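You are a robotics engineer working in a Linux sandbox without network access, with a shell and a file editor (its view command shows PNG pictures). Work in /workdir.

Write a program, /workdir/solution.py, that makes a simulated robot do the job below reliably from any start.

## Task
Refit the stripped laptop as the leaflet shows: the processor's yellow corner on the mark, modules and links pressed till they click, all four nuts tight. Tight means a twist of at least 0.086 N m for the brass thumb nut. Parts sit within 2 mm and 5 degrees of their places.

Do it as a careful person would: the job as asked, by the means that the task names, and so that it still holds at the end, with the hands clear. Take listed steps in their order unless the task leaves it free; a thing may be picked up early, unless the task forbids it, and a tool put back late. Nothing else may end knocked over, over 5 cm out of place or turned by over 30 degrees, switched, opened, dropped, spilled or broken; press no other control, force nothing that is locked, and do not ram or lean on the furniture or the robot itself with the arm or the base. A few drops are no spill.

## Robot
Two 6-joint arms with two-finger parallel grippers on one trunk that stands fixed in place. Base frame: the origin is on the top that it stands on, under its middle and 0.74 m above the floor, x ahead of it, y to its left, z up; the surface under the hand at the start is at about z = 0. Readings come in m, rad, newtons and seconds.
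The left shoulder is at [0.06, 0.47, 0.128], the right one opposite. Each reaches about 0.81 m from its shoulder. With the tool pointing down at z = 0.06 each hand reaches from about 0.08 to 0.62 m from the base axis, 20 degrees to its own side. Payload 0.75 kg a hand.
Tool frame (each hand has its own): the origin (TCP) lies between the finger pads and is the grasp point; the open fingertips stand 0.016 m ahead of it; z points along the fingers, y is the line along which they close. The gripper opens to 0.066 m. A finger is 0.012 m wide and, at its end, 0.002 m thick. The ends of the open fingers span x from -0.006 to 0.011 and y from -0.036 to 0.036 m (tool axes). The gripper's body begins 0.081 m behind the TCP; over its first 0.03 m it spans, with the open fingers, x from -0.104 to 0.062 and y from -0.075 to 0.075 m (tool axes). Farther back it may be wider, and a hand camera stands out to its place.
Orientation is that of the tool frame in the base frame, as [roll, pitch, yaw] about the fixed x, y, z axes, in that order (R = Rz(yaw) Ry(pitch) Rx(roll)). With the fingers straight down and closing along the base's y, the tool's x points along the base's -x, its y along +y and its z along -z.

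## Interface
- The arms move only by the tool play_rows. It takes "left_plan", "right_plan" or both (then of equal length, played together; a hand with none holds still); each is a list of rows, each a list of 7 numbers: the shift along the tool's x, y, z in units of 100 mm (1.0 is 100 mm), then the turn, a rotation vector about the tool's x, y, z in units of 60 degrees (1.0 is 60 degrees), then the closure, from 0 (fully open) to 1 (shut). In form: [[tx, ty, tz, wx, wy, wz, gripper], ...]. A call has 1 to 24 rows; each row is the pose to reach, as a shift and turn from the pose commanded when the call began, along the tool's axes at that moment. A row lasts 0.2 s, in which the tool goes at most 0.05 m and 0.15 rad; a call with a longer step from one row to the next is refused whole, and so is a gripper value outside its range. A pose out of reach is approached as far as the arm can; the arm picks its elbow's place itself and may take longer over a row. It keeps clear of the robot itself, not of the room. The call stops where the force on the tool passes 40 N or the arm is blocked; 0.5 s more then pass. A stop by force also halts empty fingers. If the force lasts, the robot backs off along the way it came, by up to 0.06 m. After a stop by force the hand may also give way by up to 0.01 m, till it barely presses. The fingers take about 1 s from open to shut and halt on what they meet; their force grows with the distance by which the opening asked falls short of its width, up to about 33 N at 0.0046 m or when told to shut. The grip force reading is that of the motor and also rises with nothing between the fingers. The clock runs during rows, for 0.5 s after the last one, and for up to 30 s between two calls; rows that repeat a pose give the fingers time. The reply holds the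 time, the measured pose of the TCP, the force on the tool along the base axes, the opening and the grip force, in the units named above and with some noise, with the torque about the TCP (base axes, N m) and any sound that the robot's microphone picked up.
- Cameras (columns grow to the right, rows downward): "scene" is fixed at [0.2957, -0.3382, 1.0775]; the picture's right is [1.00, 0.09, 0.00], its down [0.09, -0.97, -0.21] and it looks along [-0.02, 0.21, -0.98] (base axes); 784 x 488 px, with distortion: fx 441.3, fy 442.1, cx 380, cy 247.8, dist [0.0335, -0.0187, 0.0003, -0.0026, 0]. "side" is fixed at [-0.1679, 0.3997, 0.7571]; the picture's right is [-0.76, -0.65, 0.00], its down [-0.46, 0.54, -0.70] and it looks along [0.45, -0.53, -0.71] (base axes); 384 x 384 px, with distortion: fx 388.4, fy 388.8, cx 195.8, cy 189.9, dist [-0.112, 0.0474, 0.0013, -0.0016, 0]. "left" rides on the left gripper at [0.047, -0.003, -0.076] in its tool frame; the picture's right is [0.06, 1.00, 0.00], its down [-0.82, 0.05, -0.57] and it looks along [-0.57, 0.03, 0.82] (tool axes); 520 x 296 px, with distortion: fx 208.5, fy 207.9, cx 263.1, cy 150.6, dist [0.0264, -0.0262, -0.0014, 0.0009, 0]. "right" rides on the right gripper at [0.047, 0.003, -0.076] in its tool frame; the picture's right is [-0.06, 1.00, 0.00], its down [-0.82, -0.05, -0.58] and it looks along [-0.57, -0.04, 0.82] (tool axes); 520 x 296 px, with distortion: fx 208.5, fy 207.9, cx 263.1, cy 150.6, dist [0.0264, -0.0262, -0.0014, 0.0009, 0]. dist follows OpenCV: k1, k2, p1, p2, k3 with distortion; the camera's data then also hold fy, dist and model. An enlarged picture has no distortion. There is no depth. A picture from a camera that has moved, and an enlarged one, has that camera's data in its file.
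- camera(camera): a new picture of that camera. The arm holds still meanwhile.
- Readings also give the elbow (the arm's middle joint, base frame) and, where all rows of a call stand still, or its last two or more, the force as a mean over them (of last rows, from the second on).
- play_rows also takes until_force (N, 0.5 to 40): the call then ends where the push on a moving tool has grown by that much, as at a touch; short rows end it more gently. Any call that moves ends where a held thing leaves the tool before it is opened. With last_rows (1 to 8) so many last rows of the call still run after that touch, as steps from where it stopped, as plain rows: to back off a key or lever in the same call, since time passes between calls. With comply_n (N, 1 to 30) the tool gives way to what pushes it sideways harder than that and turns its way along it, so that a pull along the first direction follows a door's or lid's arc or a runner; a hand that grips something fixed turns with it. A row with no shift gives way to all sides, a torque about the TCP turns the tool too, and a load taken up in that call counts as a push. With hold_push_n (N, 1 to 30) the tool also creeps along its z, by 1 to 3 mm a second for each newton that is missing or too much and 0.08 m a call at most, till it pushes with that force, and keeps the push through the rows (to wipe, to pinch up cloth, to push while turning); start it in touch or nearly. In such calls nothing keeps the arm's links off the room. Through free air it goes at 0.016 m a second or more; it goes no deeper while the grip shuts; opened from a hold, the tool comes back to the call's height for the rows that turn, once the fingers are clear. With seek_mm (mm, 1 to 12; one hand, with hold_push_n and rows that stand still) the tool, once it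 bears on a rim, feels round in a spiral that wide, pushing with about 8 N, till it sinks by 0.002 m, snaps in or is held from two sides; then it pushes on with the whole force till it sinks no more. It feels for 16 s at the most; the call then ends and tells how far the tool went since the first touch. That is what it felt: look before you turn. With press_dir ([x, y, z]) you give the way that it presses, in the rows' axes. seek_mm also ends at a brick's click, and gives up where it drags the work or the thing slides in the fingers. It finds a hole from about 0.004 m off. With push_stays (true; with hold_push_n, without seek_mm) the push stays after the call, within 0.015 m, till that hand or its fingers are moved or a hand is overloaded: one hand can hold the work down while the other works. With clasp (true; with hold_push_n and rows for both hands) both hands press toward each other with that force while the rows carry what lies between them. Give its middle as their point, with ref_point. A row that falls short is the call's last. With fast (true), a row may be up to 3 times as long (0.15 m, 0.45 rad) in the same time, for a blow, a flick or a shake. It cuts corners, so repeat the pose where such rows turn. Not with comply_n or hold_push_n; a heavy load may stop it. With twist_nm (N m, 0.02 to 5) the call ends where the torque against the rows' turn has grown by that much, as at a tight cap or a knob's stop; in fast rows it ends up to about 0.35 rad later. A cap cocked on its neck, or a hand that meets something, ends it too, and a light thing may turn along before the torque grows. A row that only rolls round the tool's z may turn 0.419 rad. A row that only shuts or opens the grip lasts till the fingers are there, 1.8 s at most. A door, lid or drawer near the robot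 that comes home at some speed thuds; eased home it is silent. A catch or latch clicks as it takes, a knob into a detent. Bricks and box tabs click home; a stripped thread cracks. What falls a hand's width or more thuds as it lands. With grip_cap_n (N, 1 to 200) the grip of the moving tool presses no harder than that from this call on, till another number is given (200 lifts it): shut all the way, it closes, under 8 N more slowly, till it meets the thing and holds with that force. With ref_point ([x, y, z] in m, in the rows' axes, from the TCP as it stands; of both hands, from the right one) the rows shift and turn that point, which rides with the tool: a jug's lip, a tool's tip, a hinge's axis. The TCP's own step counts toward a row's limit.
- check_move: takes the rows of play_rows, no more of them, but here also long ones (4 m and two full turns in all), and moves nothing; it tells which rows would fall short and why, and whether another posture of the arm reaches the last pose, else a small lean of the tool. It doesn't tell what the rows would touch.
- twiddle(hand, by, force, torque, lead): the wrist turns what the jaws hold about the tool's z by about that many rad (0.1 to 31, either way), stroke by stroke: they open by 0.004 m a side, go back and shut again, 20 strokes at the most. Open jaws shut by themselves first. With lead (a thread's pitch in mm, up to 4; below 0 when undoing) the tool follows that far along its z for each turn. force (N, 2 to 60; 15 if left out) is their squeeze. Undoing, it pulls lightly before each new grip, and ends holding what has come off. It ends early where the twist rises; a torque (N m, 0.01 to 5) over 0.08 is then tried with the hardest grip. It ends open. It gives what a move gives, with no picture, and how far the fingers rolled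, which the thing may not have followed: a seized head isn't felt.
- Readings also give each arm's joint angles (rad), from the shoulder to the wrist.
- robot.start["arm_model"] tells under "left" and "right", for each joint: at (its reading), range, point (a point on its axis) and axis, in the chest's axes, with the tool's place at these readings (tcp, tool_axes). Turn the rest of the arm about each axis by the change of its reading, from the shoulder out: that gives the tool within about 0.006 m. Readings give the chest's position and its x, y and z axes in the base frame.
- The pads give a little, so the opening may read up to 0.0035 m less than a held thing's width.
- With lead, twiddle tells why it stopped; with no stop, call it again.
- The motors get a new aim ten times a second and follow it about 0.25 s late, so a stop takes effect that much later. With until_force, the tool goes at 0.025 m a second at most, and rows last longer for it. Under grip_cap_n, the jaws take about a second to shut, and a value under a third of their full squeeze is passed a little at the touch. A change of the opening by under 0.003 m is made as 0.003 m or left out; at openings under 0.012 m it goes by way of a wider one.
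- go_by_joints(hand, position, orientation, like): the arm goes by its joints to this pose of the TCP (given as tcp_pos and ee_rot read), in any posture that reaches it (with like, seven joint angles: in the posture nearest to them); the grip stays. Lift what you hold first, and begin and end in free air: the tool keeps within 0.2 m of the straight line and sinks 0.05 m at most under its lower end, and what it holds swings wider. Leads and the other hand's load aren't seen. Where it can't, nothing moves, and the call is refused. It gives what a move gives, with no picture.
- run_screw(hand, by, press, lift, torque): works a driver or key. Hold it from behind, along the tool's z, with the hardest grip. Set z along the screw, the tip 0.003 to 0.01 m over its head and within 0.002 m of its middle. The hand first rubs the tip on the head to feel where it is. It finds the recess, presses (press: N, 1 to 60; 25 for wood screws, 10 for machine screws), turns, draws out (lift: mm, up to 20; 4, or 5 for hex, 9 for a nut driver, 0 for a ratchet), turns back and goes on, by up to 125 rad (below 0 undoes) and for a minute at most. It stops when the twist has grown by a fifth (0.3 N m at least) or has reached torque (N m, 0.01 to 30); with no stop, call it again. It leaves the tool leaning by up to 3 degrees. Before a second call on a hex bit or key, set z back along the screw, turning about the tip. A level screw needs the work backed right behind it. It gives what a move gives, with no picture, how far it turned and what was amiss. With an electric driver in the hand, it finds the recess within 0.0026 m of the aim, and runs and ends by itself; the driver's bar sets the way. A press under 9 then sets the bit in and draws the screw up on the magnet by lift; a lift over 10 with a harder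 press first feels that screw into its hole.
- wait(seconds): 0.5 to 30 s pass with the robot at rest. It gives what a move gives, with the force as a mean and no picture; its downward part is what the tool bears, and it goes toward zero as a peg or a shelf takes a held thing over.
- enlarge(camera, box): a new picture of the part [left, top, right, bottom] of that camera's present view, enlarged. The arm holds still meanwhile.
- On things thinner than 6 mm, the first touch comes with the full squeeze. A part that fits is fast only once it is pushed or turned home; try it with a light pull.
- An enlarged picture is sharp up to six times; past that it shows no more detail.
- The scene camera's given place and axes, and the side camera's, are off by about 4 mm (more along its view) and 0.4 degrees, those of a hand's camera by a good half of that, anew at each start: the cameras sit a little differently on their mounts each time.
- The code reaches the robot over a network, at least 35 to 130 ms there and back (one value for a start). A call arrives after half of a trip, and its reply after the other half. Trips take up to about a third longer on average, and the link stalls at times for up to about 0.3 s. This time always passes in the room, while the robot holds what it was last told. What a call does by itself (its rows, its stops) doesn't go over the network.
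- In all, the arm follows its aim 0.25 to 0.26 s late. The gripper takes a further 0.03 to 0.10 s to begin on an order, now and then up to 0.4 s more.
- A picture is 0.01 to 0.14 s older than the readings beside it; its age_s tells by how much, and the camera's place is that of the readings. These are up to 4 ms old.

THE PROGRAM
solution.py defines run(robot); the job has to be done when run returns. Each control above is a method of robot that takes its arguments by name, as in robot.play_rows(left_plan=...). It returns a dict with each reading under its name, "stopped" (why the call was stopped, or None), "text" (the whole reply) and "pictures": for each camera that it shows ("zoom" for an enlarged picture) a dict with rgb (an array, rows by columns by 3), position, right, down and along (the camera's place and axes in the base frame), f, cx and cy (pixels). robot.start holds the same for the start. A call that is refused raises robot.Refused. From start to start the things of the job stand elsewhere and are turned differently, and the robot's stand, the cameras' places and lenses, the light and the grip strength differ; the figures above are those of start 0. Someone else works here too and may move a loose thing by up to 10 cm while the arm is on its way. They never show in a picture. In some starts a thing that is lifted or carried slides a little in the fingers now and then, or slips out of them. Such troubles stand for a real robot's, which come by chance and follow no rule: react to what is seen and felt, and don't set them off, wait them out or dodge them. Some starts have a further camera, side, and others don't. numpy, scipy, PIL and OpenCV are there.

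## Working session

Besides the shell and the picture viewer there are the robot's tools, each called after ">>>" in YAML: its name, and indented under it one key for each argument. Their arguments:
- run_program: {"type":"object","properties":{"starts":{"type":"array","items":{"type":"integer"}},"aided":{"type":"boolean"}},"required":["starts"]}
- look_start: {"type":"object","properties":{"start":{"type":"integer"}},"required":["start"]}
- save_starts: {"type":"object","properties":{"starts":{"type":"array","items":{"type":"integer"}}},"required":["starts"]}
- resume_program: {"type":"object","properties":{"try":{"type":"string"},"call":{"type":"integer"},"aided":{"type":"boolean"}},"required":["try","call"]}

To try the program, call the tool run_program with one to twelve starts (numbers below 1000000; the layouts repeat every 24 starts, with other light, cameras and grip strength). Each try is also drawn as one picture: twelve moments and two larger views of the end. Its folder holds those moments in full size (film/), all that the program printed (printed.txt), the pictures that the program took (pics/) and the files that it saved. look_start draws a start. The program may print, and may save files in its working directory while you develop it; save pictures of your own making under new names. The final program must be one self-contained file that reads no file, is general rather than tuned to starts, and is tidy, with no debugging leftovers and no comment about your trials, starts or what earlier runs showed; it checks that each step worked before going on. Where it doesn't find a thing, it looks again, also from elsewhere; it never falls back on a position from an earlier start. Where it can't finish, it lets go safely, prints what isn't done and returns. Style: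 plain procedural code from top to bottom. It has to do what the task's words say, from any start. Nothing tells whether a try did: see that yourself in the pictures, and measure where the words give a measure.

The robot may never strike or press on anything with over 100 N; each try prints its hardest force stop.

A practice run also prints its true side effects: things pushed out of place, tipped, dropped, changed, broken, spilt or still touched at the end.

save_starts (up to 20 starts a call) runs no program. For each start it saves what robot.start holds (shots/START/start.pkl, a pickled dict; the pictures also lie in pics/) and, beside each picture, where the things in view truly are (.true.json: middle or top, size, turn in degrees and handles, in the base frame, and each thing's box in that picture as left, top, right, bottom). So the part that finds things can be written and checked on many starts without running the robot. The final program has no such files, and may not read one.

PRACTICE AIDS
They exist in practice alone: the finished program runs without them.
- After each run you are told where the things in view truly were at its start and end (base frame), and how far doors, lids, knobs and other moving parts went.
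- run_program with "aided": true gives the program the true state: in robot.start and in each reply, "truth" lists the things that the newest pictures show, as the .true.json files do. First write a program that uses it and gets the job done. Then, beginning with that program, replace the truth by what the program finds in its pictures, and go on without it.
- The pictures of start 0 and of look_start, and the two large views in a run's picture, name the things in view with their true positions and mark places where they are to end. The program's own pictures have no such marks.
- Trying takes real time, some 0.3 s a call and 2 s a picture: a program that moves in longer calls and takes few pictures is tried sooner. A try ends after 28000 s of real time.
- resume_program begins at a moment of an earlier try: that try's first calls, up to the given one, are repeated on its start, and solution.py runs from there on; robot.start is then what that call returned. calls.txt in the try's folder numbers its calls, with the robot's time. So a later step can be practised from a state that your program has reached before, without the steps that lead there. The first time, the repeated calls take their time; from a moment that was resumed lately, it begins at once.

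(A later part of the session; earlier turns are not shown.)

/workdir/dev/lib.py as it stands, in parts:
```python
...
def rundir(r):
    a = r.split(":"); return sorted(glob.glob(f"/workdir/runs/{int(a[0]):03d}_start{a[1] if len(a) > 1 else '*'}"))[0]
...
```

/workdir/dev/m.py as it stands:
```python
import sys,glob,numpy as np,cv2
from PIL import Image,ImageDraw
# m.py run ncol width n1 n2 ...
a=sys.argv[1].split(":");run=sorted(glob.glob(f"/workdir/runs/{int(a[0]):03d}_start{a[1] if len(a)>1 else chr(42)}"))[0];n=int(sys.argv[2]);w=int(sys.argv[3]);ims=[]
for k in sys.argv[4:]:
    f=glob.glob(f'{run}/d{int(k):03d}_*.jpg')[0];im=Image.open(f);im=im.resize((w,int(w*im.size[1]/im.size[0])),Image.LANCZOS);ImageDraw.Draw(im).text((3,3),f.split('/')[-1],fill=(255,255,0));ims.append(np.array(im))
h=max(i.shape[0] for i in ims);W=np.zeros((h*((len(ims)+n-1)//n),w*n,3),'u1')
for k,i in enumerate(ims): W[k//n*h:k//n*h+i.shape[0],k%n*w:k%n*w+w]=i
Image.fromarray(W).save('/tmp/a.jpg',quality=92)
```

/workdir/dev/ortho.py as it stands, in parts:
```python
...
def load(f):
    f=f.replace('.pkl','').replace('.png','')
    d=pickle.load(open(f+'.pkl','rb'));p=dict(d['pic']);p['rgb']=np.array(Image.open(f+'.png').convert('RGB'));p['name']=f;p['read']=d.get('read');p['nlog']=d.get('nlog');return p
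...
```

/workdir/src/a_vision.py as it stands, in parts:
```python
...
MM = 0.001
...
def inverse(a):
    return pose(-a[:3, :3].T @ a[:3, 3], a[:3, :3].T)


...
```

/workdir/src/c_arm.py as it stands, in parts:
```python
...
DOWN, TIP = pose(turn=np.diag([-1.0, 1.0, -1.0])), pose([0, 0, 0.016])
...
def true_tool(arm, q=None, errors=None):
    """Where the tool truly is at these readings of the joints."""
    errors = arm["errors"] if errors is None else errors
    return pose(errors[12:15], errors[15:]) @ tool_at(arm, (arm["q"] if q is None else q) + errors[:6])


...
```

```bash
cd /workdir && for s in 3 12; do echo "== $s"; grep EXP runs/023_start$s/log.txt | sed -E 's/time:.*right_tcp_pos/rtcp/; s/\| chest.*//' | cut -c1-200; done; echo == 5; grep EXP runs/023_start5/log.txt | head -24; grep -E "learn|calibr" runs/023_start5/log.txt | head -30
```

```text
== 3
 112    184  EXP above (0, 0) nut [0.2 0.  4.7] F [-0.7 -0.7  0.7] tw -0.01 lead [ 4.  -5.8  2.2  7.3 -5.7 -2. ] q6 -2.76 open 13.0
 114    186  EXP landed nut [ 0.2 -0.1  1.1] F [-0.2  0.3  7.2] tw 0.01 lead [  3.5  -3.1   3.8   7.5 -10.   -2.9] q6 -2.76 open 13.0
 115    203  EXP rtcp: [0.2311, -0.1456, 0.0514] | right_ee_rot: [3.137, 0.007, 0.724] | right_force: [-2.4, 1.0, 11.2] | right_mean force: [0.05, -0.8, 9.51] | right_moment: [-0.1, 0.05, 0.04] | righ
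 115    203  EXP sought nut [ 1.9 -2.9 -2.1] F [ 0.1 -0.8  9.5] tw 0.04 lead [0. 0. 0. 0. 0. 0.] q6 -2.78 open 13.0
 116    205  EXP lifted nut [ 5.6  2.6 28.5] F [ 0.3  0.6 -2.7] tw 0.02 lead [ 16.3 -18.  -23.9   3.3  13.6   7. ] q6 -2.78 open 13.0
 129    215  EXP above (2, 0) nut [1.4 0.5 3.3] F [-0.8 -1.9  0.1] tw 0.03 lead [-5.2 -8.4 -6.6  4.7  0.4 -1.6] q6 -2.82 open 13.0
 133    218  EXP landed nut [-0.4  2.  -0. ] F [-0.7 -1.8  8.8] tw 0.07 lead [-2.6  3.2  2.6  2.6 -8.2  3.2] q6 -2.83 open 13.0
 134    232  EXP rtcp: [0.2385, -0.1397, 0.0492] | right_ee_rot: [3.115, 0.195, 0.686] | right_force: [1.6, 1.7, 4.9] | right_mean force: [0.13, -1.08, 9.81] | right_moment: [-0.02, 0.11, -0.02] | rig
 134    232  EXP sought nut [-2.1  1.5 -3.3] F [ 0.1 -1.1  9.8] tw -0.02 lead [0. 0. 0. 0. 0. 0.] q6 -2.80 open 13.0
 135    234  EXP lifted nut [-3.   2.  34.5] F [ 0.4 -0.4 -3.5] tw 0.02 lead [  0.4  -8.  -16.3  -0.8   7.2   2.6] q6 -2.79 open 13.0
 143    240  EXP above (0, 2) nut [-0.2  2.1  3.6] F [-0.4  0.4  1.4] tw -0.03 lead [-2.2 -1.   1.9 -1.8 -7.3  3.2] q6 -2.82 open 13.0
 145    242  EXP landed nut [-0.3  1.9 -0.7] F [ 0.1 -0.1  6. ] tw 0.0 lead [-2.6  0.2  2.7 -1.9 -9.3  1.4] q6 -2.82 open 13.0
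 146    258  EXP rtcp: [0.2391, -0.1397, 0.0472] | right_ee_rot: [3.111, 0.173, 0.693] | right_force: [4.0, 2.6, 9.8] | right_mean force: [0.55, -1.15, 9.78] | right_moment: [-0.16, 0.08, 0.03] | righ
 146    258  EXP sought nut [-1.5  1.2 -4.7] F [ 0.6 -1.1  9.8] tw 0.03 lead [0. 0. 0. 0. 0. 0.] q6 -2.80 open 12.9
 147    260  EXP lifted nut [-4.1 -4.2 28. ] F [ 1.5  0.3 -2.3] tw -0.01 lead [-16.1 -19.5 -18.7   0.3   8.9  -0.2] q6 -2.79 open 12.9
 156    267  EXP above (-2, 0) nut [-2.1 -0.3  2.5] F [0.3 1.5 0.7] tw -0.02 lead [ 3.9 -4.8  3.6 -3.4 -3.9  1.4] q6 -2.80 open 12.9
 159    270  EXP landed nut [-2.5 -0.3 -2.1] F [ 0.6 -0.3 10.3] tw 0.0 lead [ 1.3  1.5  5.5  0.8 -8.1 -0.7] q6 -2.80 open 12.9
 160    287  EXP rtcp: [0.2358, -0.138, 0.0456] | right_ee_rot: [3.12, 0.142, 0.739] | right_force: [0.3, 9.1, 7.8] | right_mean force: [-0.04, 1.2, 9.41] | right_moment: [-0.14, 0.05, -0.06] | right_
 160    287  EXP sought nut [-1.1 -0.1 -5.7] F [-0.   1.2  9.4] tw -0.06 lead [0. 0. 0. 0. 0. 0.] q6 -2.82 open 12.9
 161    288  EXP lifted nut [ 6.5  7.  19.4] F [  3.3   5.2 -13.3] tw -0.02 lead [ 24.1 -32.1 -29.6   5.   15.1   6.5] q6 -2.82 open 12.9
 169    294  EXP above (0, -3) nut [-0.2 -2.9  5.3] F [ 1.6  3.9 -1.4] tw 0.0 lead [  1.2 -15.3   6.4   0.1 -12.1  -1.9] q6 -2.78 open 12.9
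 175    299  EXP landed nut [-2.4 -1.  -1.8] F [-0.3 -0.4  7.5] tw 0.01 lead [  1.7   6.1   7.1   2.9 -10.2  -2.8] q6 -2.78 open 12.9
 176    316  EXP rtcp: [0.2316, -0.1405, 0.0425] | right_ee_rot: [3.114, 0.077, 0.721] | right_force: [0.6, -3.6, 13.3] | right_mean force: [0.3, -0.87, 9.6] | right_moment: [-0.21, 0.07, 0.02] | righ
 176    316  EXP sought nut [-3.5  0.1 -5.8] F [ 0.3 -0.9  9.6] tw 0.02 lead [0. 0. 0. 0. 0. 0.] q6 -2.78 open 12.9
 177    318  EXP lifted nut [-6.  -1.6 24.6] F [ 0.4  0.7 -2.9] tw 0.03 lead [ -4.4 -23.8 -18.3  -5.6  16.5   6.9] q6 -2.78 open 12.9
 188    326  EXP above (1, 1) nut [1.5 1.1 1.6] F [1.1 0.2 0.4] tw 0.02 lead [ 3.8 -5.4 -7.6  3.9  7.8  7. ] q6 -2.80 open 12.9
 192    330  EXP landed nut [ 0.4  1.7 -2.7] F [-0.4 -0.9  7.3] tw 0.01 lead [ 3.7  4.3  0.4  4.2 -4.6  5.8] q6 -2.80 open 12.9
 193    347  EXP rtcp: [0.2302, -0.1452, 0.0432] | right_ee_rot: [3.119, 0.091, 0.735] | right_force: [1.3, 6.1, 7.6] | right_mean force: [0.28, -0.21, 9.72] | right_moment: [-0.1, 0.03, 0.01] | right
 193    347  EXP sought nut [ 2.2  0.6 -4.9] F [ 0.3 -0.2  9.7] tw 0.01 lead [0. 0. 0. 0. 0. 0.] q6 -2.80 open 12.9
 194    348  EXP lifted nut [ 6.4  1.4 27. ] F [ 0.7  0.2 -3. ] tw 0.0 lead [  8.7 -14.  -27.5  -2.6   5.5   9. ] q6 -2.81 open 12.9
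== 12
 118    188  EXP above (0, 0) nut [0.3 0.3 5.4] F [-0.1  1.   1.9] tw -0.02 lead [-3.5 -5.8 -3.3 -3.7  1.  -3. ] q6 -2.75 open 12.9
 122    191  EXP landed nut [ 1.   0.6 -2.1] F [-0.5  1.2 10.6] tw -0.05 lead [-3.7 -3.9  3.  -3.6 -6.3 -2.5] q6 -2.75 open 12.9
 123    208  EXP rtcp: [0.2358, -0.528, 0.2472] | right_ee_rot: [-3.093, -0.007, 2.859] | right_force: [-0.7, 0.5, 0.0] | right_mean force: [-0.03, 0.03, 0.02] | right_moment: [-0.02, 0.01, -0.02] | r
 123    208  EXP sought nut [ 1.1  0.7 -3. ] F [-1.4 -1.2  9.4] tw 0.01 lead [0. 0. 0. 0. 0. 0.] q6 -2.73 open 12.9
 124    210  EXP lifted nut [-1.5  7.5 25.3] F [-0.3 -0.1 -2.3] tw -0.01 lead [-12.7 -34.4 -17.2  -7.8   9.7  -0.9] q6 -2.73 open 12.9
 137    219  EXP above (2, 0) nut [-0.1  0.2  1.5] F [-1.4  2.1 -1.5] tw 0.0 lead [ -4.    0.4 -17.7   2.2  10.3  -8.6] q6 -2.75 open 12.9
 140    221  EXP landed nut [ 1.   0.2 -2.5] F [-1.6  5.1  6.6] tw 0.01 lead [-1.8  1.4 -6.5 -2.6 -6.9  4.4] q6 -2.76 open 12.9
 141    238  EXP rtcp: [0.2358, -0.528, 0.2472] | right_ee_rot: [-3.093, -0.007, 2.859] | right_force: [-0.6, 0.2, -0.5] | right_mean force: [-0.04, -0.01, -0.02] | right_moment: [-0.01, 0.02, 0.01] |
 141    238  EXP sought nut [ 1.2  0.4 -3.5] F [-2.8 -0.9  9.2] tw 0.03 lead [0. 0. 0. 0. 0. 0.] q6 -2.71 open 12.9
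 142    240  EXP lifted nut [-6.7 16.6 28.2] F [ 0.6 -0.6 -3.2] tw -0.02 lead [-33.1 -27.  -16.1 -16.3   5.5  -4.1] q6 -2.70 open 12.9
 153    248  EXP above (0, 2) nut [-0.1  2.2  2.6] F [-0.2  0.2  1.7] tw 0.07 lead [ 5.2 -2.4 -3.9 -4.   4.6  1.8] q6 -2.75 open 12.9
 156    250  EXP landed nut [ 0.5  2.4 -1. ] F [-1.8  1.5  6.8] tw 0.03 lead [ 5.3  3.9  0.2 -3.5 -1.6  1.2] q6 -2.74 open 12.9
 157    264  EXP rtcp: [0.2358, -0.528, 0.2472] | right_ee_rot: [-3.093, -0.007, 2.859] | right_force: [0.7, 0.0, 0.2] | right_mean force: [0.0, -0.03, 0.01] | right_moment: [-0.01, -0.01, -0.02] | ri
 157    264  EXP sought nut [-0.4 -0.7 -3.2] F [ 1.  -0.4  9.4] tw 0.01 lead [0. 0. 0. 0. 0. 0.] q6 -2.76 open 12.9
 158    265  EXP lifted nut [ 1.2  0.4 34.2] F [ 0.3 -1.5 -3. ] tw 0.03 lead [ -0.2 -14.  -16.2  -0.3   9.7  -1.8] q6 -2.75 open 12.9
 166    271  EXP above (-2, 0) nut [-1.7 -0.3  3.8] F [ 0.3 -0.2  1.2] tw 0.0 lead [ 2.4 -0.6  4.2 -1.4 -6.1  2.4] q6 -2.74 open 12.9
 169    273  EXP landed nut [-1.7  0.7 -1. ] F [-1.   1.7  9.5] tw -0.01 lead [ 1.1  4.2  6.4 -2.4 -9.5  2.2] q6 -2.74 open 12.9
 170    290  EXP rtcp: [0.2358, -0.528, 0.2472] | right_ee_rot: [-3.093, -0.007, 2.859] | right_force: [-0.1, 0.4, -0.5] | right_mean force: [0.04, -0.04, 0.09] | right_moment: [-0.01, 0.0, 0.0] | rig
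 170    290  EXP sought nut [-0.   0.1 -4.1] F [-2.2  0.3  9.6] tw 0.0 lead [0. 0. 0. 0. 0. 0.] q6 -2.73 open 12.9
 171    292  EXP lifted nut [-2.5  2.4 29.1] F [ 0.5  0.2 -3. ] tw 0.01 lead [ -4.4 -19.4 -22.4  -6.6   7.4   4.1] q6 -2.73 open 12.9
 184    301  EXP above (0, -3) nut [-2.6 -3.2  1.3] F [-0.3  1.5 -1.8] tw 0.02 lead [ -0.6 -17.  -11.2  -0.1  -3.9   3. ] q6 -2.74 open 12.9
 189    304  EXP landed nut [ 3.4  0.1 -0.7] F [ 0.7 -1.3  1.4] tw -0.02 lead [-1.  -1.1  1.6 -0.5 -5.1 -0.8] q6 -2.74 open 12.9
 190    319  EXP rtcp: [0.2358, -0.528, 0.2472] | right_ee_rot: [-3.093, -0.007, 2.859] | right_force: [-0.5, -0.1, 1.1] | right_mean force: [-0.01, 0.03, -0.04] | right_moment: [0.04, 0.0, 0.01] | ri
 190    319  EXP sought nut [ 2.4  0.5 -5. ] F [-1.5  0.5  9.5] tw 0.01 lead [0. 0. 0. 0. 0. 0.] q6 -2.72 open 12.9
 191    321  EXP lifted nut [ 5.   1.2 32.9] F [-0.6 -1.4 -3.3] tw 0.0 lead [  0.9 -17.   -9.    1.6   2.9  -0.6] q6 -2.72 open 12.9
 199    326  EXP above (1, 1) nut [0.6 0.8 1.4] F [-1.2  1.4 -0.2] tw 0.0 lead [-1.7 -1.8 -6.   1.   4.6 -2.5] q6 -2.74 open 12.9
 202    328  EXP landed nut [ 1.3  0.6 -2.4] F [-1.5  2.6  8.2] tw -0.02 lead [ 0.1  1.1  3.1 -0.2 -9.3 -1.8] q6 -2.74 open 12.9
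 203    345  EXP rtcp: [0.2358, -0.528, 0.2472] | right_ee_rot: [-3.093, -0.007, 2.859] | right_force: [0.0, 0.4, 0.5] | right_mean force: [-0.01, 0.04, -0.03] | right_moment: [0.03, -0.01, -0.01] | r
 203    345  EXP sought nut [ 1.4  0.7 -3.5] F [-1.9 -0.3  9.4] tw 0.01 lead [0. 0. 0. 0. 0. 0.] q6 -2.72 open 12.9
 204    347  EXP lifted nut [ 1.3  7.  25.8] F [ 0.3 -1.3 -2.3] tw 0.01 lead [ -9.4 -35.5 -10.5  -6.4  12.7   4.6] q6 -2.73 open 12.9
== 5
 110    187  EXP above (0, 0) nut [0.3 0.1 4.7] F [ 0.2 -1.   1. ] tw 0.02 lead [ 2.5  0.5 -7.5  5.4  3.9 -4.3] q6 -2.74 open 12.9
 114    190  EXP landed nut [-0.3  1.  -2.6] F [ 0.5 -0.7  9.4] tw 0.02 lead [ 2.5  1.3  2.1  8.5 -9.3 -1.1] q6 -2.75 open 12.9
 115    191  EXP rolled nut [-1.4  0.4 -2.6] F [1.5 1.7 5.6] tw 0.03 lead [-1.5  1.8  1.2  7.  -1.4  7.3] q6 -1.84 open 12.9
 116    192  EXP rolled nut [-2.6  1.3 -2.8] F [2.5 5.4 2.1] tw 0.02 lead [-1.1  1.   1.8  8.1  9.1  6.6] q6 -0.92 open 12.9
 117    194  EXP rolled nut [-2.5  2.6 -2.8] F [3.8 4.6 3.1] tw 0.02 lead [ 4.   0.7  2.   8.9 13.7  9.1] q6 -0.01 open 12.9
 118    195  EXP rolled nut [-1.3  3.5 -3.2] F [4.  2.8 1.3] tw -0.04 lead [10.   0.2  1.4  9.6 10.2  5.1] q6 0.91 open 12.9
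 119    196  EXP rolled nut [-0.2  3.2 -3.2] F [ 0.5 -1.9  9.2] tw 0.02 lead [10.   0.3  1.2 11.9  1.2  2.9] q6 1.83 open 12.9
 120    197  EXP rolled nut [ 0.4  2.  -3.6] F [-1.2 -5.4  8.6] tw 0.06 lead [ 8.6 -0.2  0.4  7.7 -5.7  9.5] q6 2.74 open 12.9
 121    198  EXP pull nut [ 0.4  2.1 -3.5] F [ 0. -3.  5.] tw -0.03 lead [ 7.5 -3.6 -3.5  9.9 -4.8  2.1] q6 2.75 open 12.9
 122    200  EXP pull nut [ 0.4  2.1 -3.5] F [ 0.9 -1.8  3.9] tw 0.03 lead [ 7.5 -7.8 -6.9  9.5 -4.8  2.1] q6 2.75 open 12.9
 123    201  EXP pull nut [ 0.4  2.1 -3.5] F [ 0.5 -2.  -0.7] tw 0.02 lead [  7.5 -11.9 -10.3   9.2  -4.9   2.1] q6 2.75 open 12.9
 124    202  EXP pull nut [ 0.3  2.1 -3.4] F [-0.5 -4.  -2.7] tw 0.04 lead [  7.4 -16.1 -13.1   8.9  -5.3   1.9] q6 2.75 open 12.9
 125    203  EXP pull nut [ 0.3  2.1 -3.4] F [ 0.2 -2.1 -4.5] tw 0.05 lead [  7.4 -20.2 -16.5   8.6  -5.4   1.9] q6 2.75 open 12.9
 126    204  EXP pull nut [-1.   0.5 -3.4] F [-1.1 -1.8 -8.8] tw 0.02 lead [  2.3 -24.  -20.3   7.5  -3.1  -4.7] q6 2.75 open 12.9
 127    205  EXP back nut [-1.4  0.1 -3.7] F [ 0.6 -0.4 12. ] tw 0.01 lead [ 1.2  0.8 -1.5  8.6  0.4 -7.2] q6 2.76 open 12.9
 128    206  EXP undone nut [-3.1  1.3 -3.3] F [3.6 6.1 1.8] tw -0.02 lead [ 3.9  1.1 -0.5  6.5 15.8 -6.2] q6 0.92 open 12.9
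 129    208  EXP undone nut [-3.8 -0.7 -3.3] F [1.2 3.7 1.2] tw -0.04 lead [ -5.1   0.7  -0.    3.6  12.9 -10.8] q6 -0.91 open 12.9
 130    210  EXP undone nut [-1.9 -0.9 -3.2] F [-0.2  1.5  8.5] tw -0.03 lead [-2.7  1.4 -0.5  5.4 -2.4 -2.7] q6 -2.75 open 12.9
 131    211  EXP lifted nut [-0.6 -0.2 18.3] F [ 0.6  0.2 -3.9] tw -0.01 lead [  1.3 -21.7 -15.    4.6  -1.   -2.8] q6 -2.75 open 12.9
 139    217  EXP above (1, 0) nut [0.8 0.2 2.3] F [1.1 1.  2.9] tw -0.02 lead [ 2.5 -0.7 -1.8  7.7  0.6 -4.5] q6 -2.75 open 12.9
 141    218  EXP landed nut [ 0.8  0.3 -1.3] F [0.3 0.  8.2] tw -0.03 lead [ 3.7  3.1 -1.9  5.9 -0.7 -1.6] q6 -2.76 open 12.9
 142    220  EXP rolled nut [-1.4  0.  -2.8] F [ 3.4  5.6 -0.2] tw 0.12 lead [-2.4 -0.7 -2.2  6.  14.1 11.4] q6 -1.84 open 12.9
 143    221  EXP rolled nut [-1.2  0.5 -2.8] F [ 2.7  5.8 -1. ] tw 0.04 lead [-1.1 -2.  -0.4  6.9 18.1  7.8] q6 -0.92 open 12.9
 144    222  EXP rolled nut [-0.5  2.  -2.9] F [ 5.3  6.8 -3.2] tw 0.06 lead [ 5.3 -2.4 -0.3  9.2 21.4  9.9] q6 -0.01 open 12.9
  17     44   learn left True share 0.84 tip moved [ 0.  0. -0.][-0.  0. -0.] d002_learn
  18     44   learn left True share 0.81 tip moved [-1.5  8.7 -0.5][-2.4  1.   0.3] d003_learn
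  21     47   learn left True share 0.85 tip moved [-0.7  0.7  0.2][-0.1  0.2 -0. ] d004_learn
  25     57   learn left True share 0.86 tip moved [ 2.2  3.5 -0.2][-0.3 -0.1  0. ] d005_learn
  28     60   learn left True share 0.81 tip moved [ 0.9  1.4 -0.4][ 0.1 -0.1  0. ] d006_learn
  31     63   learn left True share 0.76 tip moved [-0.6  1.   0. ][ 0.1 -0.1  0. ] d007_learn
  34     67   learn left True share 0.81 tip moved [1.5 1.4 0.9][-0.   0.2  0.1] d008_learn
  34     67   learn left True share 0.85 tip moved [ 0. -0.  0.][0. 0. 0.] d009_learn
  34     67   learn left True share 0.81 tip moved [3.3 2.1 0.7][-0.  -0.2  0.1] d010_learn
  34     67   learn left True share 0.86 tip moved [-0.1  0.3 -0. ][ 0. -0.  0.] d011_learn
  34     67   learn left True share 0.83 tip moved [ 1.9  3.3 -0.3][-0.2 -0.1 -0.1] d012_learn
  34     67   learn left True share 0.82 tip moved [ 0.8  1.1 -0.5][ 0.1 -0.1  0. ] d013_learn
  34     67   learn left True share 0.76 tip moved [-0.1  0.6 -0.1][ 0.1 -0.1 -0. ] d014_learn
  34     67   learn left True share 0.82 tip moved [1.5 1.4 0.8][-0.   0.2  0.1] d015_learn
  34     67  calibrated True [ -5.7   5.6 -16.2  25.2 -33.   -6.3  -4.8   0.5   0.7  -6.3   5.7  -2.9  -9.8  -1.4  -1.1  -0.8   0.8   5.1]
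  39     82   learn right True share 0.84 tip moved [-0. -0.  0.][ 0. -0.  0.] d016_learn
  40     82   learn right True share 0.60 tip moved [10.1 -5.4  0.6][-1.7  2.4 -7.2] d017_learn
  43     86   learn right True share 0.90 tip moved [-0.   0.7  0.2][0.1 0.3 0. ] d018_learn
  47     95   learn right True share 0.81 tip moved [ 3.1 -1.9 -0.4][ 0.2  0.  -0. ] d019_learn
  50     98   learn right True share 0.88 tip moved [ 0.6 -0.3  0.1][-0.1 -0.   0. ] d020_learn
  53    101   learn right True share 0.81 tip moved [ 0.5 -0.3  0.5][-0.1 -0.2  0.1] d021_learn
  56    106   learn right True share 0.79 tip moved [ 2.8 -0.8 -0.1][ 0.   0.2 -0.3] d022_learn
  56    106   learn right True share 0.85 tip moved [-0.  0.  0.][-0. -0.  0.] d023_learn
  56    106   learn right True share 0.78 tip moved [ 5.4 -1.1  1.1][ 0.1 -0.4 -0.1] d024_learn
  56    106   learn right True share 0.91 tip moved [-0.4  0.3  0.3][0.  0.2 0.1] d025_learn
  56    106   learn right True share 0.83 tip moved [ 2.7 -1.5 -0.3][ 0.1 -0.   0.1] d026_learn
  56    106   learn right True share 0.87 tip moved [ 0.6 -0.2 -0.2][-0.1 -0.1  0. ] d027_learn
  56    106   learn right True share 0.81 tip moved [ 0.3 -0.5  0.5][-0.1 -0.2  0.1] d028_learn
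  56    106   learn right True share 0.79 tip moved [ 2.8 -0.7 -0.1][-0.   0.2 -0.3] d029_learn
  56    106  calibrated True [  4.9  -2.1  -6.6 -57.7  32.4 -80.   -2.6   0.7   3.1  -3.5   7.4  -0.   -1.7   4.1  -2.6   1.1  -0.3  18.7]
```

```bash
cd /workdir && cat dev/lib.py; ls runs/023_start5 | grep -v -E "^d[0-9]" ; grep -v -E "opening|EXP" runs/023_start5/log.txt | sed -n '/plan nut/,$p' | head -60 | cut -c1-220
```

```text
import sys, glob, pickle, time
src = "".join(open(f).read() for f in sorted(glob.glob("/workdir/src/[a-y]_*.py")))
exec(compile(src, "src", "exec"))
from PIL import Image, ImageDraw
np.set_printoptions(precision=1, suppress=True, linewidth=200)
def rundir(r):
    a = r.split(":"); return sorted(glob.glob(f"/workdir/runs/{int(a[0]):03d}_start{a[1] if len(a) > 1 else '*'}"))[0]
def ld(r, n):
    f = glob.glob(f"{rundir(r)}/d{int(n):03d}_*.pkl")[0]; d = pickle.load(open(f, "rb")); d["view"]["rgb"] = d["view"]["rgb"].astype(np.float32); d["file"] = f; return d
def cellof(r, n): return pickle.load(open(f"{rundir(r)}/cell{n}.pkl", "rb"))
def g(x): return f"{x[:3]/MM}{x[3:]/DEG}"
def overlay(view, model, T, covers=()):
    im = view["rgb"].clip(0, 255).astype("u1").copy()
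    m = edge_matches(view, model, T, covers, 3)
    if m is not None:
        off, w, _ = edge_terms(m, T, 0.8)
        for p, ww, w0 in zip(m["spot"], w, m["weight"]):
            cv2.circle(im, tuple(int(x) for x in p * 16), 10, (0, 255, 0) if ww > 0.4 * w0 else (255, 0, 255), -1, cv2.LINE_AA, 4)
    return im
def mont(ims, n, w, out="/tmp/a.jpg"):
    ims = [np.array(Image.fromarray(np.asarray(i).clip(0,255).astype("u1")).resize((w, int(w * i.shape[0] / i.shape[1])), Image.LANCZOS)) for i in ims]
    h = max(i.shape[0] for i in ims); W = np.zeros((h * ((len(ims) + n - 1) // n), w * n, 3), "u1")
    for k, i in enumerate(ims): W[k // n * h:k // n * h + i.shape[0], k % n * w:k % n * w + w] = i
    Image.fromarray(W).save(out, quality=92)
calls.txt
cell101.pkl
film
film.png
fine.txt
log.txt
pics
plays.pkl
printed.txt
solution.py
  57    106  plan nut [76.5 -202.2 7.5 h90.3 t0.0] right lean 20 cost 2.9 final False open 31 hold [ 3.7 -1.  19. ] goal [65.0 -70.0 17.0 h60.0 t0.0] 7s
  59    121   travel None off [ 0.3 -1.5 -0.3] rot [ 0.3 -0.4 -0.3] F [ 1.6  4.6 -0.6]
  61    122   recognise nut [73.0 -203.0 1.9 h94.4 t0.0] s0.81 d [-0.8  3.5 -5.6][-0.   0.   4.1] d030_rnut
  61    122   recognise topplednut [73.1 -200.4 2.4 h88.2 t0.0] s0.26 d [ 1.8  3.4 -5. ][-0.   0.  -2.1] d031_rtopplednut
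  61    122  spot -> True
  62    122  plan nut [73.0 -203.0 1.9 h94.4 t0.0] right lean 20 cost 2.9 final False open 31 hold [ 3.7 -1.  19. ] goal [35.0 -70.0 17.0 h40.0 t0.0] 5s
  63    130   travel None off [1.6 0.4 1.1] rot [-0.3 -0.4 -0.3] F [1.  1.9 1.8]
  64    130   match nut [72.6 -202.9 0.0 h94.6 t0.1] s0.58 d [ 0.1  0.3 -1.9][-0.  -0.1  0.1] d032_nut
  70    136   steer True 5 off [-0.3 -0.1 -0.1] rot [ 0.1  0.1 -0.3] F [0.2 1.9 2.4]
  72    140  take -> True
  74    143   travel None off [2.3 1.4 1. ] rot [-0.4  0.2 -0.6] F [ 0.4 -0.1  2.4]
  75    143   learn right True share 0.72 tip moved [-1.   2.6 -0.1][-0.3 -0.1  0.3] d033_learn
  76    143   match nut [34.7 -65.7 31.2 h39.9 t0.8] s0.66 d [0.1 0.  0.2][ 0.1 -0.2 -0.1] d034_nut
  80    148   steer True 4 off [ 0.1 -0.1  0.2] rot [0.  0.1 0.1] F [-0.2  0.5  1.5]
  82    149   lower 2 off [-0.6 -0.5  0.5] rot [-0.   0.2  0.3] F [ 1.3 -0.8  5.4]
  82    149  put -> True
  86    154  plan nut [35.5 -70.6 17.5 h39.7 t0.0] right lean 0 cost 0.1 final True open 31 hold [ 0.  0. 19.] goal [101.0 -70.0 36.6 h20.0 t0.0] 1s
  88    157   travel None off [ 0.  -0.4  0.7] rot [-0.3  0.1 -0.2] F [-2.  -4.9 -0.8]
  90    159   recognise nut [37.0 -69.9 17.9 h38.8 t0.0] s0.72 d [ 1.6 -0.5  0.4][-0.   0.  -0.9] d035_rnut
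  90    159   recognise topplednut [35.2 -71.1 17.1 h35.1 t0.0] s0.33 d [-0.5 -0.2 -0.4][-0.  -0.  -4.7] d036_rtopplednut
  90    159  spot -> True
  91    159  plan nut [37.0 -69.9 17.9 h38.8 t0.0] right lean 0 cost 0.0 final True open 31 hold [ 0.  0. 19.] goal [101.0 -70.0 36.6 h20.0 t0.0] 1s
  92    162   travel None off [-0.9  0.3  1.1] rot [-0.3 -0.1 -0.2] F [0.2 1.6 1.4]
  93    162   match nut [36.9 -69.7 17.6 h38.5 t0.2] s0.61 d [ 0.   0.3 -0.2][ 0.   0.2 -0.3] d037_nut
  99    168   steer True 5 off [ 0.9 -0.2  0.8] rot [ 0.1 -0.1  0.2] F [1.  0.5 1.5]
 101    171  take -> True
 101    171  DUMP
 104    182  travel None off [1.2 0.3 1.7] rot [ 0.2  0.3 -0.2] F [ 1.9  3.9 -0.1]
 105    182  learn right True share 0.84 tip moved [1.  1.3 0.2][ 0.   0.  -0.1] d038_learn
 106    182  match nut [101.4 -69.2 52.3 h-45.3 t0.3] s0.57 d [-0.1 -0.  -0.1][-0.1 -0.  -0.1] d039_nut
 110    187  steer True 4 off [ 0.  -0.3  1.2] rot [-0.   0.3  0.2] F [ 0.2 -1.   1. ]
 114    190  lower 4 off [ 1.   0.3 -2.6] rot [-0.2  0.2 -0.1] F [ 0.5 -0.7  9.4]
 115    191  roll -1.8333333333333335 None q6 -1.841 twist 0.03 tip [ 99.5 -70.7  37. ] lead [-1.5  1.8  1.2  7.  -1.4  7.3] F [1.5 1.7 5.6] 12.9
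 116    192  roll -0.9166666666666667 None q6 -0.923 twist 0.02 tip [ 97.5 -69.3  36.8] lead [-1.1  1.   1.8  8.1  9.1  6.6] F [2.5 5.4 2.1] 12.9
 117    194  roll 0.0 None q6 -0.009 twist 0.02 tip [ 97.5 -67.   36.8] lead [ 4.   0.7  2.   8.9 13.7  9.1] F [3.8 4.6 3.1] 12.9
 118    195  roll 0.9166666666666665 None q6 0.912 twist -0.04 tip [ 99.5 -65.4  36.5] lead [10.   0.2  1.4  9.6 10.2  5.1] F [4.  2.8 1.3] 12.9
 119    196  roll 1.833333333333333 None q6 1.830 twist 0.02 tip [101.5 -66.   36.4] lead [10.   0.3  1.2 11.9  1.2  2.9] F [ 0.5 -1.9  9.2] 12.9
 120    197  roll 2.75 None q6 2.741 twist 0.06 tip [102.5 -68.   36. ] lead [ 8.6 -0.2  0.4  7.7 -5.7  9.5] F [-1.2 -5.4  8.6] 12.9
 121    198  push -3 None off [ 2.9 -0.7 -3.5] rot [ -0.4   0.2 -45. ] F [ 0. -3.  5.] []
 122    200  push -3 None off [ 2.9 -0.7 -3.5] rot [ -0.4   0.2 -45. ] F [ 0.9 -1.8  3.9] []
 123    201  push -3 None off [ 2.9 -0.7 -3.5] rot [ -0.4   0.2 -45. ] F [ 0.5 -2.  -0.7] []
 124    202  push -3 None off [ 2.9 -0.6 -3.4] rot [ -0.4   0.2 -45. ] F [-0.5 -4.  -2.7] []
 125    203  push -3 None off [ 2.9 -0.6 -3.4] rot [ -0.4   0.2 -45. ] F [ 0.2 -2.1 -4.5] []
 126    204  push -3 None off [ 1.3  0.6 -3.4] rot [ -0.4   0.3 -44.9] F [-1.1 -1.8 -8.8] []
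 128    206  roll 0.9166666666666667 None q6 0.923 twist -0.02 tip [ 97.7 -67.7  36.3] lead [ 3.9  1.1 -0.5  6.5 15.8 -6.2] F [3.6 6.1 1.8] 12.9
 129    208  roll -0.9166666666666665 None q6 -0.906 twist -0.04 tip [ 96.3 -71.2  36.3] lead [ -5.1   0.7  -0.    3.6  12.9 -10.8] F [1.2 3.7 1.2] 12.9
 130    210  roll -2.75 None q6 -2.747 twist -0.03 tip [ 99.9 -71.7  36.4] lead [-2.7  1.4 -0.5  5.4 -2.4 -2.7] F [-0.2  1.5  8.5] 12.9
 132    212  travel None off [-0.3  1.   2.7] rot [-0.1  0.4 -0. ] F [0.  1.  1.8]
 133    212  learn right True share 0.84 tip moved [0.8 2.9 0.1][ 0.  -0.  -0.5] d040_learn
 134    212  match nut [102.8 -69.5 53.3 h-44.8 t0.2] s0.55 d [-0.4 -0.   0.4][ 0.1 -0.  -0.1] d041_nut
 139    217  steer True 5 off [ 0.2  0.2 -1.2] rot [ 0.1  0.1 -0.1] F [1.1 1.  2.9]
 141    218  lower 2 off [ 0.3  0.2 -1.4] rot [ 0.2  0.2 -0.1] F [0.3 0.  8.2]
 142    220  roll -1.8333333333333335 None q6 -1.845 twist 0.12 tip [ 99.5 -71.5  36.4] lead [-2.4 -0.7 -2.2  6.  14.1 11.4] F [ 3.4  5.6 -0.2] 12.9
 143    221  roll -0.9166666666666667 None q6 -0.924 twist 0.04 tip [ 98.5 -70.3  36.4] lead [-1.1 -2.  -0.4  6.9 18.1  7.8] F [ 2.7  5.8 -1. ] 12.9
 144    222  roll 0.0 None q6 -0.010 twist 0.06 tip [ 99.1 -67.5  36.3] lead [ 5.3 -2.4 -0.3  9.2 21.4  9.9] F [ 5.3  6.8 -3.2] 12.9
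 145    224  roll 0.9166666666666665 None q6 0.919 twist -0.06 tip [101.6 -65.3  36.2] lead [10.4 -3.4  0.8 16.  14.5 -2.7] F [ 4.6  4.4 -2.5] 12.9
 146    225  roll 1.833333333333333 None q6 1.827 twist 0.01 tip [104.9 -65.9  36. ] lead [14.  -3.1 -0.2 14.2  1.   6.1] F [ 1.7 -1.8  5.3] 12.9
 147    226  roll 2.75 None q6 2.745 twist 0.03 tip [106.2 -68.8  35.8] lead [10.5 -2.6 -1.7 10.1 -8.2  5.1] F [-0.4 -3.4 10.2] 12.9
 148    227  push -3 None off [ 2.2 -3.1 -3.3] rot [  0.   -0.5 -44.5] F [-1.1 -4.7  3.2] []
 149    228  push -3 None off [ 2.2 -3.1 -3.3] rot [  0.   -0.4 -44.3] F [ 0.2 -3.7  1.7] []
```

```bash
cd /workdir && grep -E "match nut|calibrated" runs/023_start22/log.txt | head -8; grep -E "calibrated" runs/023_start*/log.txt | cut -c1-200; cat > dev/t40.py <<'E'
exec(open("/workdir/dev/lib.py").read())
for r,n in (("23:5",101),("23:22",None)):
    f=glob.glob(rundir(r)+"/cell*.pkl")[0]; cell=pickle.load(open(f,"rb"))
    arm=[a for a in cell["arms"] if a["held"]][0]
    print(r,arm["hand"],"nut in tool",inverse(arm["hold"])[:3,3]/MM)
    P=pickle.load(open(rundir(r)+"/plays.pkl","rb"))
    rolls=[p for p in P if "roll" in p[3]]
    for k in (0,9,18):
        seg=rolls[k:k+6]
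        if len(seg)<6: break
        T=[true_tool(arm,seg[0][4])]+[true_tool(arm,p[7]) for p in seg]
        A=np.vstack([np.c_[t[:2,:2],-np.eye(2)] for t in T]); b=np.concatenate([-(t@TIP)[:2,3] for t in T])
        x,res,*_=np.linalg.lstsq(A,b,rcond=None); print(" ecc",x[:2]/MM,"res",(A@x-b)/MM)
E
python dev/t40.py; python dev/m.py 23:5 2 700 39 41 2 16
```

```text
  35     64  calibrated True [ -3.3   4.3   0.6  23.2  -0.8 -23.5   0.7  -2.   -0.4   1.4  -2.1  -4.1  -3.7  -2.3  -0.4   2.6  -3.2   0.1]
  57    100  calibrated True [  4.4   3.5 -11.5  -2.3 -19.9  -7.8  -3.7  -1.6   2.7   3.   -6.5   3.9  -7.1   0.7   0.2   1.5   2.4  -4. ]
  67    118   match nut [-232.7 -17.1 8.4 h92.4 t0.4] s0.62 d [-0. -0. -0.][-0.1  0.3 -0.1] d032_nut
  79    132  match nut [-98.0 -69.0 50.5 h-177.8 t1.8] s0.50 d [-0.9 -0.3 -0.5][-0.1  1.9 -0. ] d034_nut
 111    165  match nut [-100.0 -69.6 52.7 h-177.9 t0.3] s0.57 d [ 1.   0.1 -0.4][ 0.2  0.2 -0.1] d036_nut
 140    196  match nut [-98.0 -67.6 58.3 h-177.5 t0.9] s-0.70 d [0. 0. 0.][0. 0. 0.] d038_nut
 140    196  match nut [-98.0 -67.6 58.3 h-177.5 t0.9] s-0.70 d [0. 0. 0.][0. 0. 0.] d039_nut
 161    225  match nut [-98.8 -70.5 56.4 h-177.7 t1.1] s-0.70 d [0. 0. 0.][0. 0. 0.] d041_nut
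runs/023_start12/log.txt:  37     67  calibrated True [  5.8  -3.  -13.8 -41.5  12.9  -8.1  -1.3   0.3  -2.1  -2.1   1.9  -0.4  -2.4  -6.5  -0.9  -2.3   3.7   3.3]
runs/023_start12/log.txt:  59    105  calibrated True [-14.6  -3.8   3.2  50.6   1.1  37.3  -4.7  -0.5  -0.3   2.    3.2   1.   -1.6  -7.   -1.   -0.6  -2.   -9.5]
runs/023_start14/log.txt:  34     64  calibrated True [-3.4 -0.9  3.  31.9  8.2 -3.6  0.6  0.2 -0.8  2.1  6.6 -3.8 -3.2  9.1 -1.2  0.3 -1.7 -3.9]
runs/023_start14/log.txt:  56    101  calibrated True [  4.3   5.3  -4.7 -24.1  -3.3 -91.8  -1.2  -3.2   1.2   5.   -4.3   2.   -5.4  11.3  -0.9  -2.4  -2.7   4.1]
runs/023_start22/log.txt:  35     64  calibrated True [ -3.3   4.3   0.6  23.2  -0.8 -23.5   0.7  -2.   -0.4   1.4  -2.1  -4.1  -3.7  -2.3  -0.4   2.6  -3.2   0.1]
runs/023_start22/log.txt:  57    100  calibrated True [  4.4   3.5 -11.5  -2.3 -19.9  -7.8  -3.7  -1.6   2.7   3.   -6.5   3.9  -7.1   0.7   0.2   1.5   2.4  -4. ]
runs/023_start3/log.txt:  35     65  calibrated True [-7.8  0.3  3.1 32.4 11.8 33.4 -2.8  2.3 -1.4 -2.   0.9 -5.7 -5.8 -9.4  0.6  1.1 -0.4 -0.4]
runs/023_start3/log.txt:  57    103  calibrated True [ -3.9  -0.5  -0.3  26.5   7.  -14.8   3.3   1.3  -4.1   1.    0.6   4.9  -4.7  -6.5  -0.4  -0.4  -1.6  -6.7]
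runs/023_start5/log.txt:  34     67  calibrated True [ -5.7   5.6 -16.2  25.2 -33.   -6.3  -4.8   0.5   0.7  -6.3   5.7  -2.9  -9.8  -1.4  -1.1  -0.8   0.8   5.1]
runs/023_start5/log.txt:  56    106  calibrated True [  4.9  -2.1  -6.6 -57.7  32.4 -80.   -2.6   0.7   3.1  -3.5   7.4  -0.   -1.7   4.1  -2.6   1.1  -0.3  18.7]
runs/023_start7/log.txt:  36     65  calibrated True [ 11.9  -4.1  -9.7 -15.6  46.  -36.5  -2.4   2.3   1.6   2.   -1.2  -3.1   4.6  -3.   -1.   -2.3   3.9  -0.2]
runs/023_start7/log.txt:  58    103  calibrated True [  8.3   0.9  -1.7 -30.2   2.5 -17.8   1.4  -2.4  -4.9   0.5  -3.9   1.2   1.6  -0.9   0.1  -0.7  -0.1   5.1]
23:5 right nut in tool [ 1.   0.  18.9]
 ecc [2.6 0.1] res [ 0.1  0.1 -0.1 -0.  -0.   0.1 -0.1 -0.   0.  -0.2 -0.   0.1  0.1 -0. ]
 ecc [3.4 0.7] res [ 0.6  0.8  0.4  1.2 -0.6 -0.  -0.9 -0.3 -0.2 -0.   0.3 -0.6  0.4 -1.1]
 ecc [3.9 0.6] res [ 0.8  0.6  0.2  0.7 -0.4  0.4 -0.8 -0.2 -0.1 -0.2  0.  -0.4  0.2 -0.9]
23:22 left nut in tool [ 0.1 -0.  17.9]
 ecc [ 0.8 -0. ] res [ 0.   0.1  0.1 -0.  -0.1  0.1 -0.1  0.1 -0.  -0.1  0.  -0.1  0.  -0. ]
 ecc [0.3 0.1] res [ 0.8  0.5  0.2 -0.2 -0.1  0.3  0.   0.2 -0.2  0.2 -0.3 -0.1 -0.4 -0.9]
 ecc [-0.   0.2] res [ 0.9  1.5  0.   0.4 -1.2 -0.4 -0.  -0.   0.  -0.2  0.6 -0.4 -0.3 -0.8]
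```

View /tmp/a.jpg

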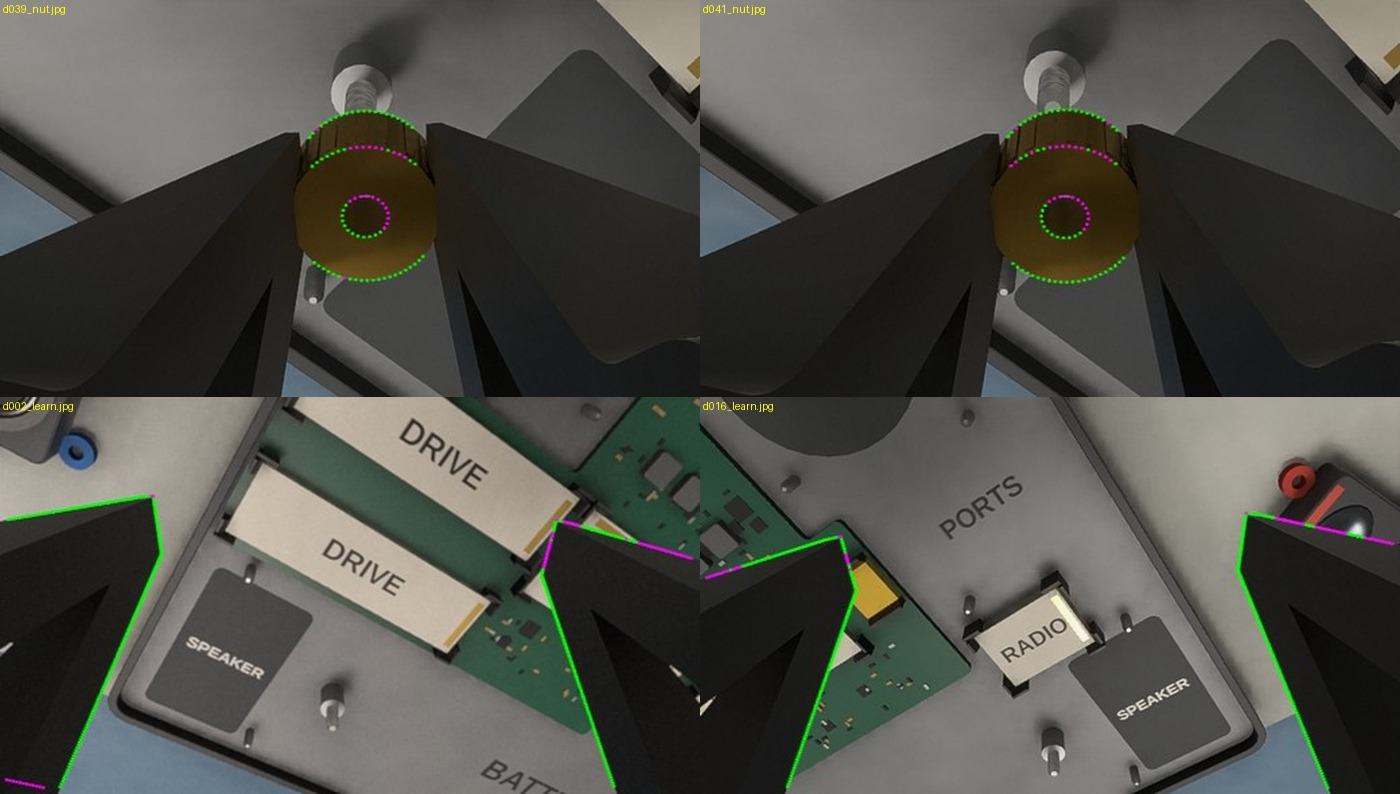

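```bash
cd /workdir && cat dev/t37.py | head -60; for s in 14 7 3 12 5 22; do echo "== $s"; grep -E "learn" runs/023_start$s/log.txt | tail -n +29 | head -8 | cut -c1-120; done
```

```text
# replay the learn sequence with the present code
exec(open("/workdir/dev/lib.py").read())
V=pickle.load(open("/tmp/views.pkl","rb")); K=all_kinds(); F={(x["run"],x["pic"]):x for x in pickle.load(open("/tmp/fits.pkl","rb"))}
for key in sorted({(x["run"],x["hand"]) for x in V}):
    X=[x for x in V if (x["run"],x["hand"])==key][:12]; arm=dict(X[0]["arm"],errors=np.zeros(18),doubt=np.diag(ARM_DOUBT**2)); out=[]
    for x in X:
        v=dict(x["view"],rgb=x["view"]["rgb"].astype(np.float32)); t0=time.time()
        if x["tips"]:
            arm["doubt"]=np.diag(ARM_DOUBT**2); learn(arm,v,fingertips(0.066)); continue
        f=F[x["run"],x["pic"]]; miss_=lambda: gap(f["at"],inverse(x["L"])@camera_at(arm,v["q"],arm["errors"])@inverse(f["seen"])@f["at"])
        before=miss_(); ok=learn(arm,v,laptop_shape(laptop_prisms()+x["added"]),x["L"],[(K[n]["model"],T) for n,T in x["covers"]])
        out.append(f"{x['pic']}:{'' if ok else 'FAIL'}{before[:3]/MM}>{miss_()[:3]/MM}")
    print(key," ".join(out[2:]),f"{time.time()-t0:.1f}s")
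== 14
  78    143  learn left True share 0.92 tip moved [-0.  -0.3  0.2][ 0. -0.  0.] d033_learn
  95    157  learn left True share 0.90 tip moved [0.  0.  0.1][ 0. -0.  0.] d035_learn
 113    172  learn left True share 0.91 tip moved [ 0.1  0.1 -0.1][0. 0. 0.] d038_learn
 128    184  learn left True share 0.84 tip moved [-0.2  0.5  0.3][-0. -0. -0.] d040_learn
 143    196  learn left True share 0.89 tip moved [ 1.4  1.2 -0.1][-0.   0.1 -0.1] d042_learn
 159    208  learn left True share 0.91 tip moved [0.4 0.5 0. ][-0.   0.  -0.2] d044_learn
 174    220  learn left True share 0.93 tip moved [0.2 0.1 0.1][-0.   0.  -0.1] d046_learn
 189    232  learn left True share 0.91 tip moved [ 0.3 -0.2  0. ][ 0.   0.  -0.1] d049_learn
== 7
  78    135  learn right True share 0.84 tip moved [1.1 0.  0.3][-0.  0. -0.] d033_learn
  93    147  learn right True share 0.86 tip moved [ 1.2 -1.3  0.1][0.  0.  0.2] d035_learn
 109    160  learn right True share 0.84 tip moved [ 0.8 -0.6  0. ][0.  0.  0.1] d037_learn
 125    172  learn right True share 0.46 tip moved [ 8.9 -2.5  0.1][ 0.  -0.1 -0.8] d039_learn
 141    187  learn right True share 0.45 tip moved [10.1 -2.8  0.2][ 0.  -0.1 -0.4] d041_learn
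 159    204  learn right True share 0.46 tip moved [11.5 -4.5  0.6][-0.  -0.   0.1] d043_learn
 176    218  learn right True share 0.46 tip moved [ 9.6 -5.3  0.2][-0.  -0.1  0.2] d045_learn
 194    234  learn right True share 0.45 tip moved [ 9.  -3.4  0.4][-0.   0.1  0.2] d047_learn
== 3
  76    141   learn right True share 0.76 tip moved [-0.1 -0.2 -0.2][-0.  -0.1  0. ] d033_learn
 107    180  learn right True share 0.85 tip moved [ 1.9 -0.   0.2][ 0. -0. -0.] d038_learn
 119    207  learn right True share 0.85 tip moved [-0.3 -0.1  0.2][ 0. -0. -0.] d040_learn
 138    236  learn right True share 0.84 tip moved [-0.2 -0.3  0.2][ 0. -0.  0.] d043_learn
 150    262  learn right True share 0.85 tip moved [ 2.   2.8 -0.3][-0.1 -0.  -0.5] d045_learn
 164    290  learn right True share 0.67 tip moved [ 5.5 -1.1 -1. ][ 0.  -0.  -0.4] d048_learn
 180    320  learn right True share 0.83 tip moved [ 0.9  2.  -0.2][-0.  0.  0.] d051_learn
== 12
  80    150   learn left True share 0.90 tip moved [ 0.   0.2 -0.4][-0. -0.  0.] d033_learn
 111    183  learn left True share 0.80 tip moved [ 1.1 -1.1 -0.2][ 0.  -0.   0.1] d038_learn
 127    211  learn left True share 0.91 tip moved [4.9 6.7 0. ][-0.  -0.  -1.3] d040_learn
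 145    241  learn left True share 0.64 tip moved [ 8.1 13.   0.2][-0.  -0.1 -2.7] d042_learn
 161    267  learn left True share 0.85 tip moved [ 1.6 -0.8  0.1][-0.  0.  0.] d044_learn
 174    293  learn left True share 0.92 tip moved [4.5 0.8 0.1][-0.  -0.  -0.5] d046_learn
 194    322  learn left True share 0.92 tip moved [ 0.1 -0.3  0. ][-0. -0. -0.] d048_learn
== 5
  75    143   learn right True share 0.72 tip moved [-1.   2.6 -0.1][-0.3 -0.1  0.3] d033_learn
 105    182  learn right True share 0.84 tip moved [1.  1.3 0.2][ 0.   0.  -0.1] d038_learn
 133    212  learn right True share 0.84 tip moved [0.8 2.9 0.1][ 0.  -0.  -0.5] d040_learn
 160    241  learn right True share 0.85 tip moved [5.3 2.9 0. ][ 0.   0.  -0.4] d042_learn
 187    270  learn right True share 0.67 tip moved [0.7 2.5 0.1][ 0.  -0.  -0.4] d044_learn
== 22
  78    132  learn left True share 0.86 tip moved [-0.  -1.   0.3][ 0.1 -0.1  0. ] d033_learn
 110    165  learn left True share 0.83 tip moved [ 0.1  0.8 -0. ][-0.  -0.  -0.1] d035_learn
 139    196  learn left True share 0.82 tip moved [-0.6  0.8  0.1][-0.  -0.1 -0.1] d037_learn
 160    225  learn left True share 0.88 tip moved [0.  0.2 0.1][ 0.  -0.  -0.1] d040_learn
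```

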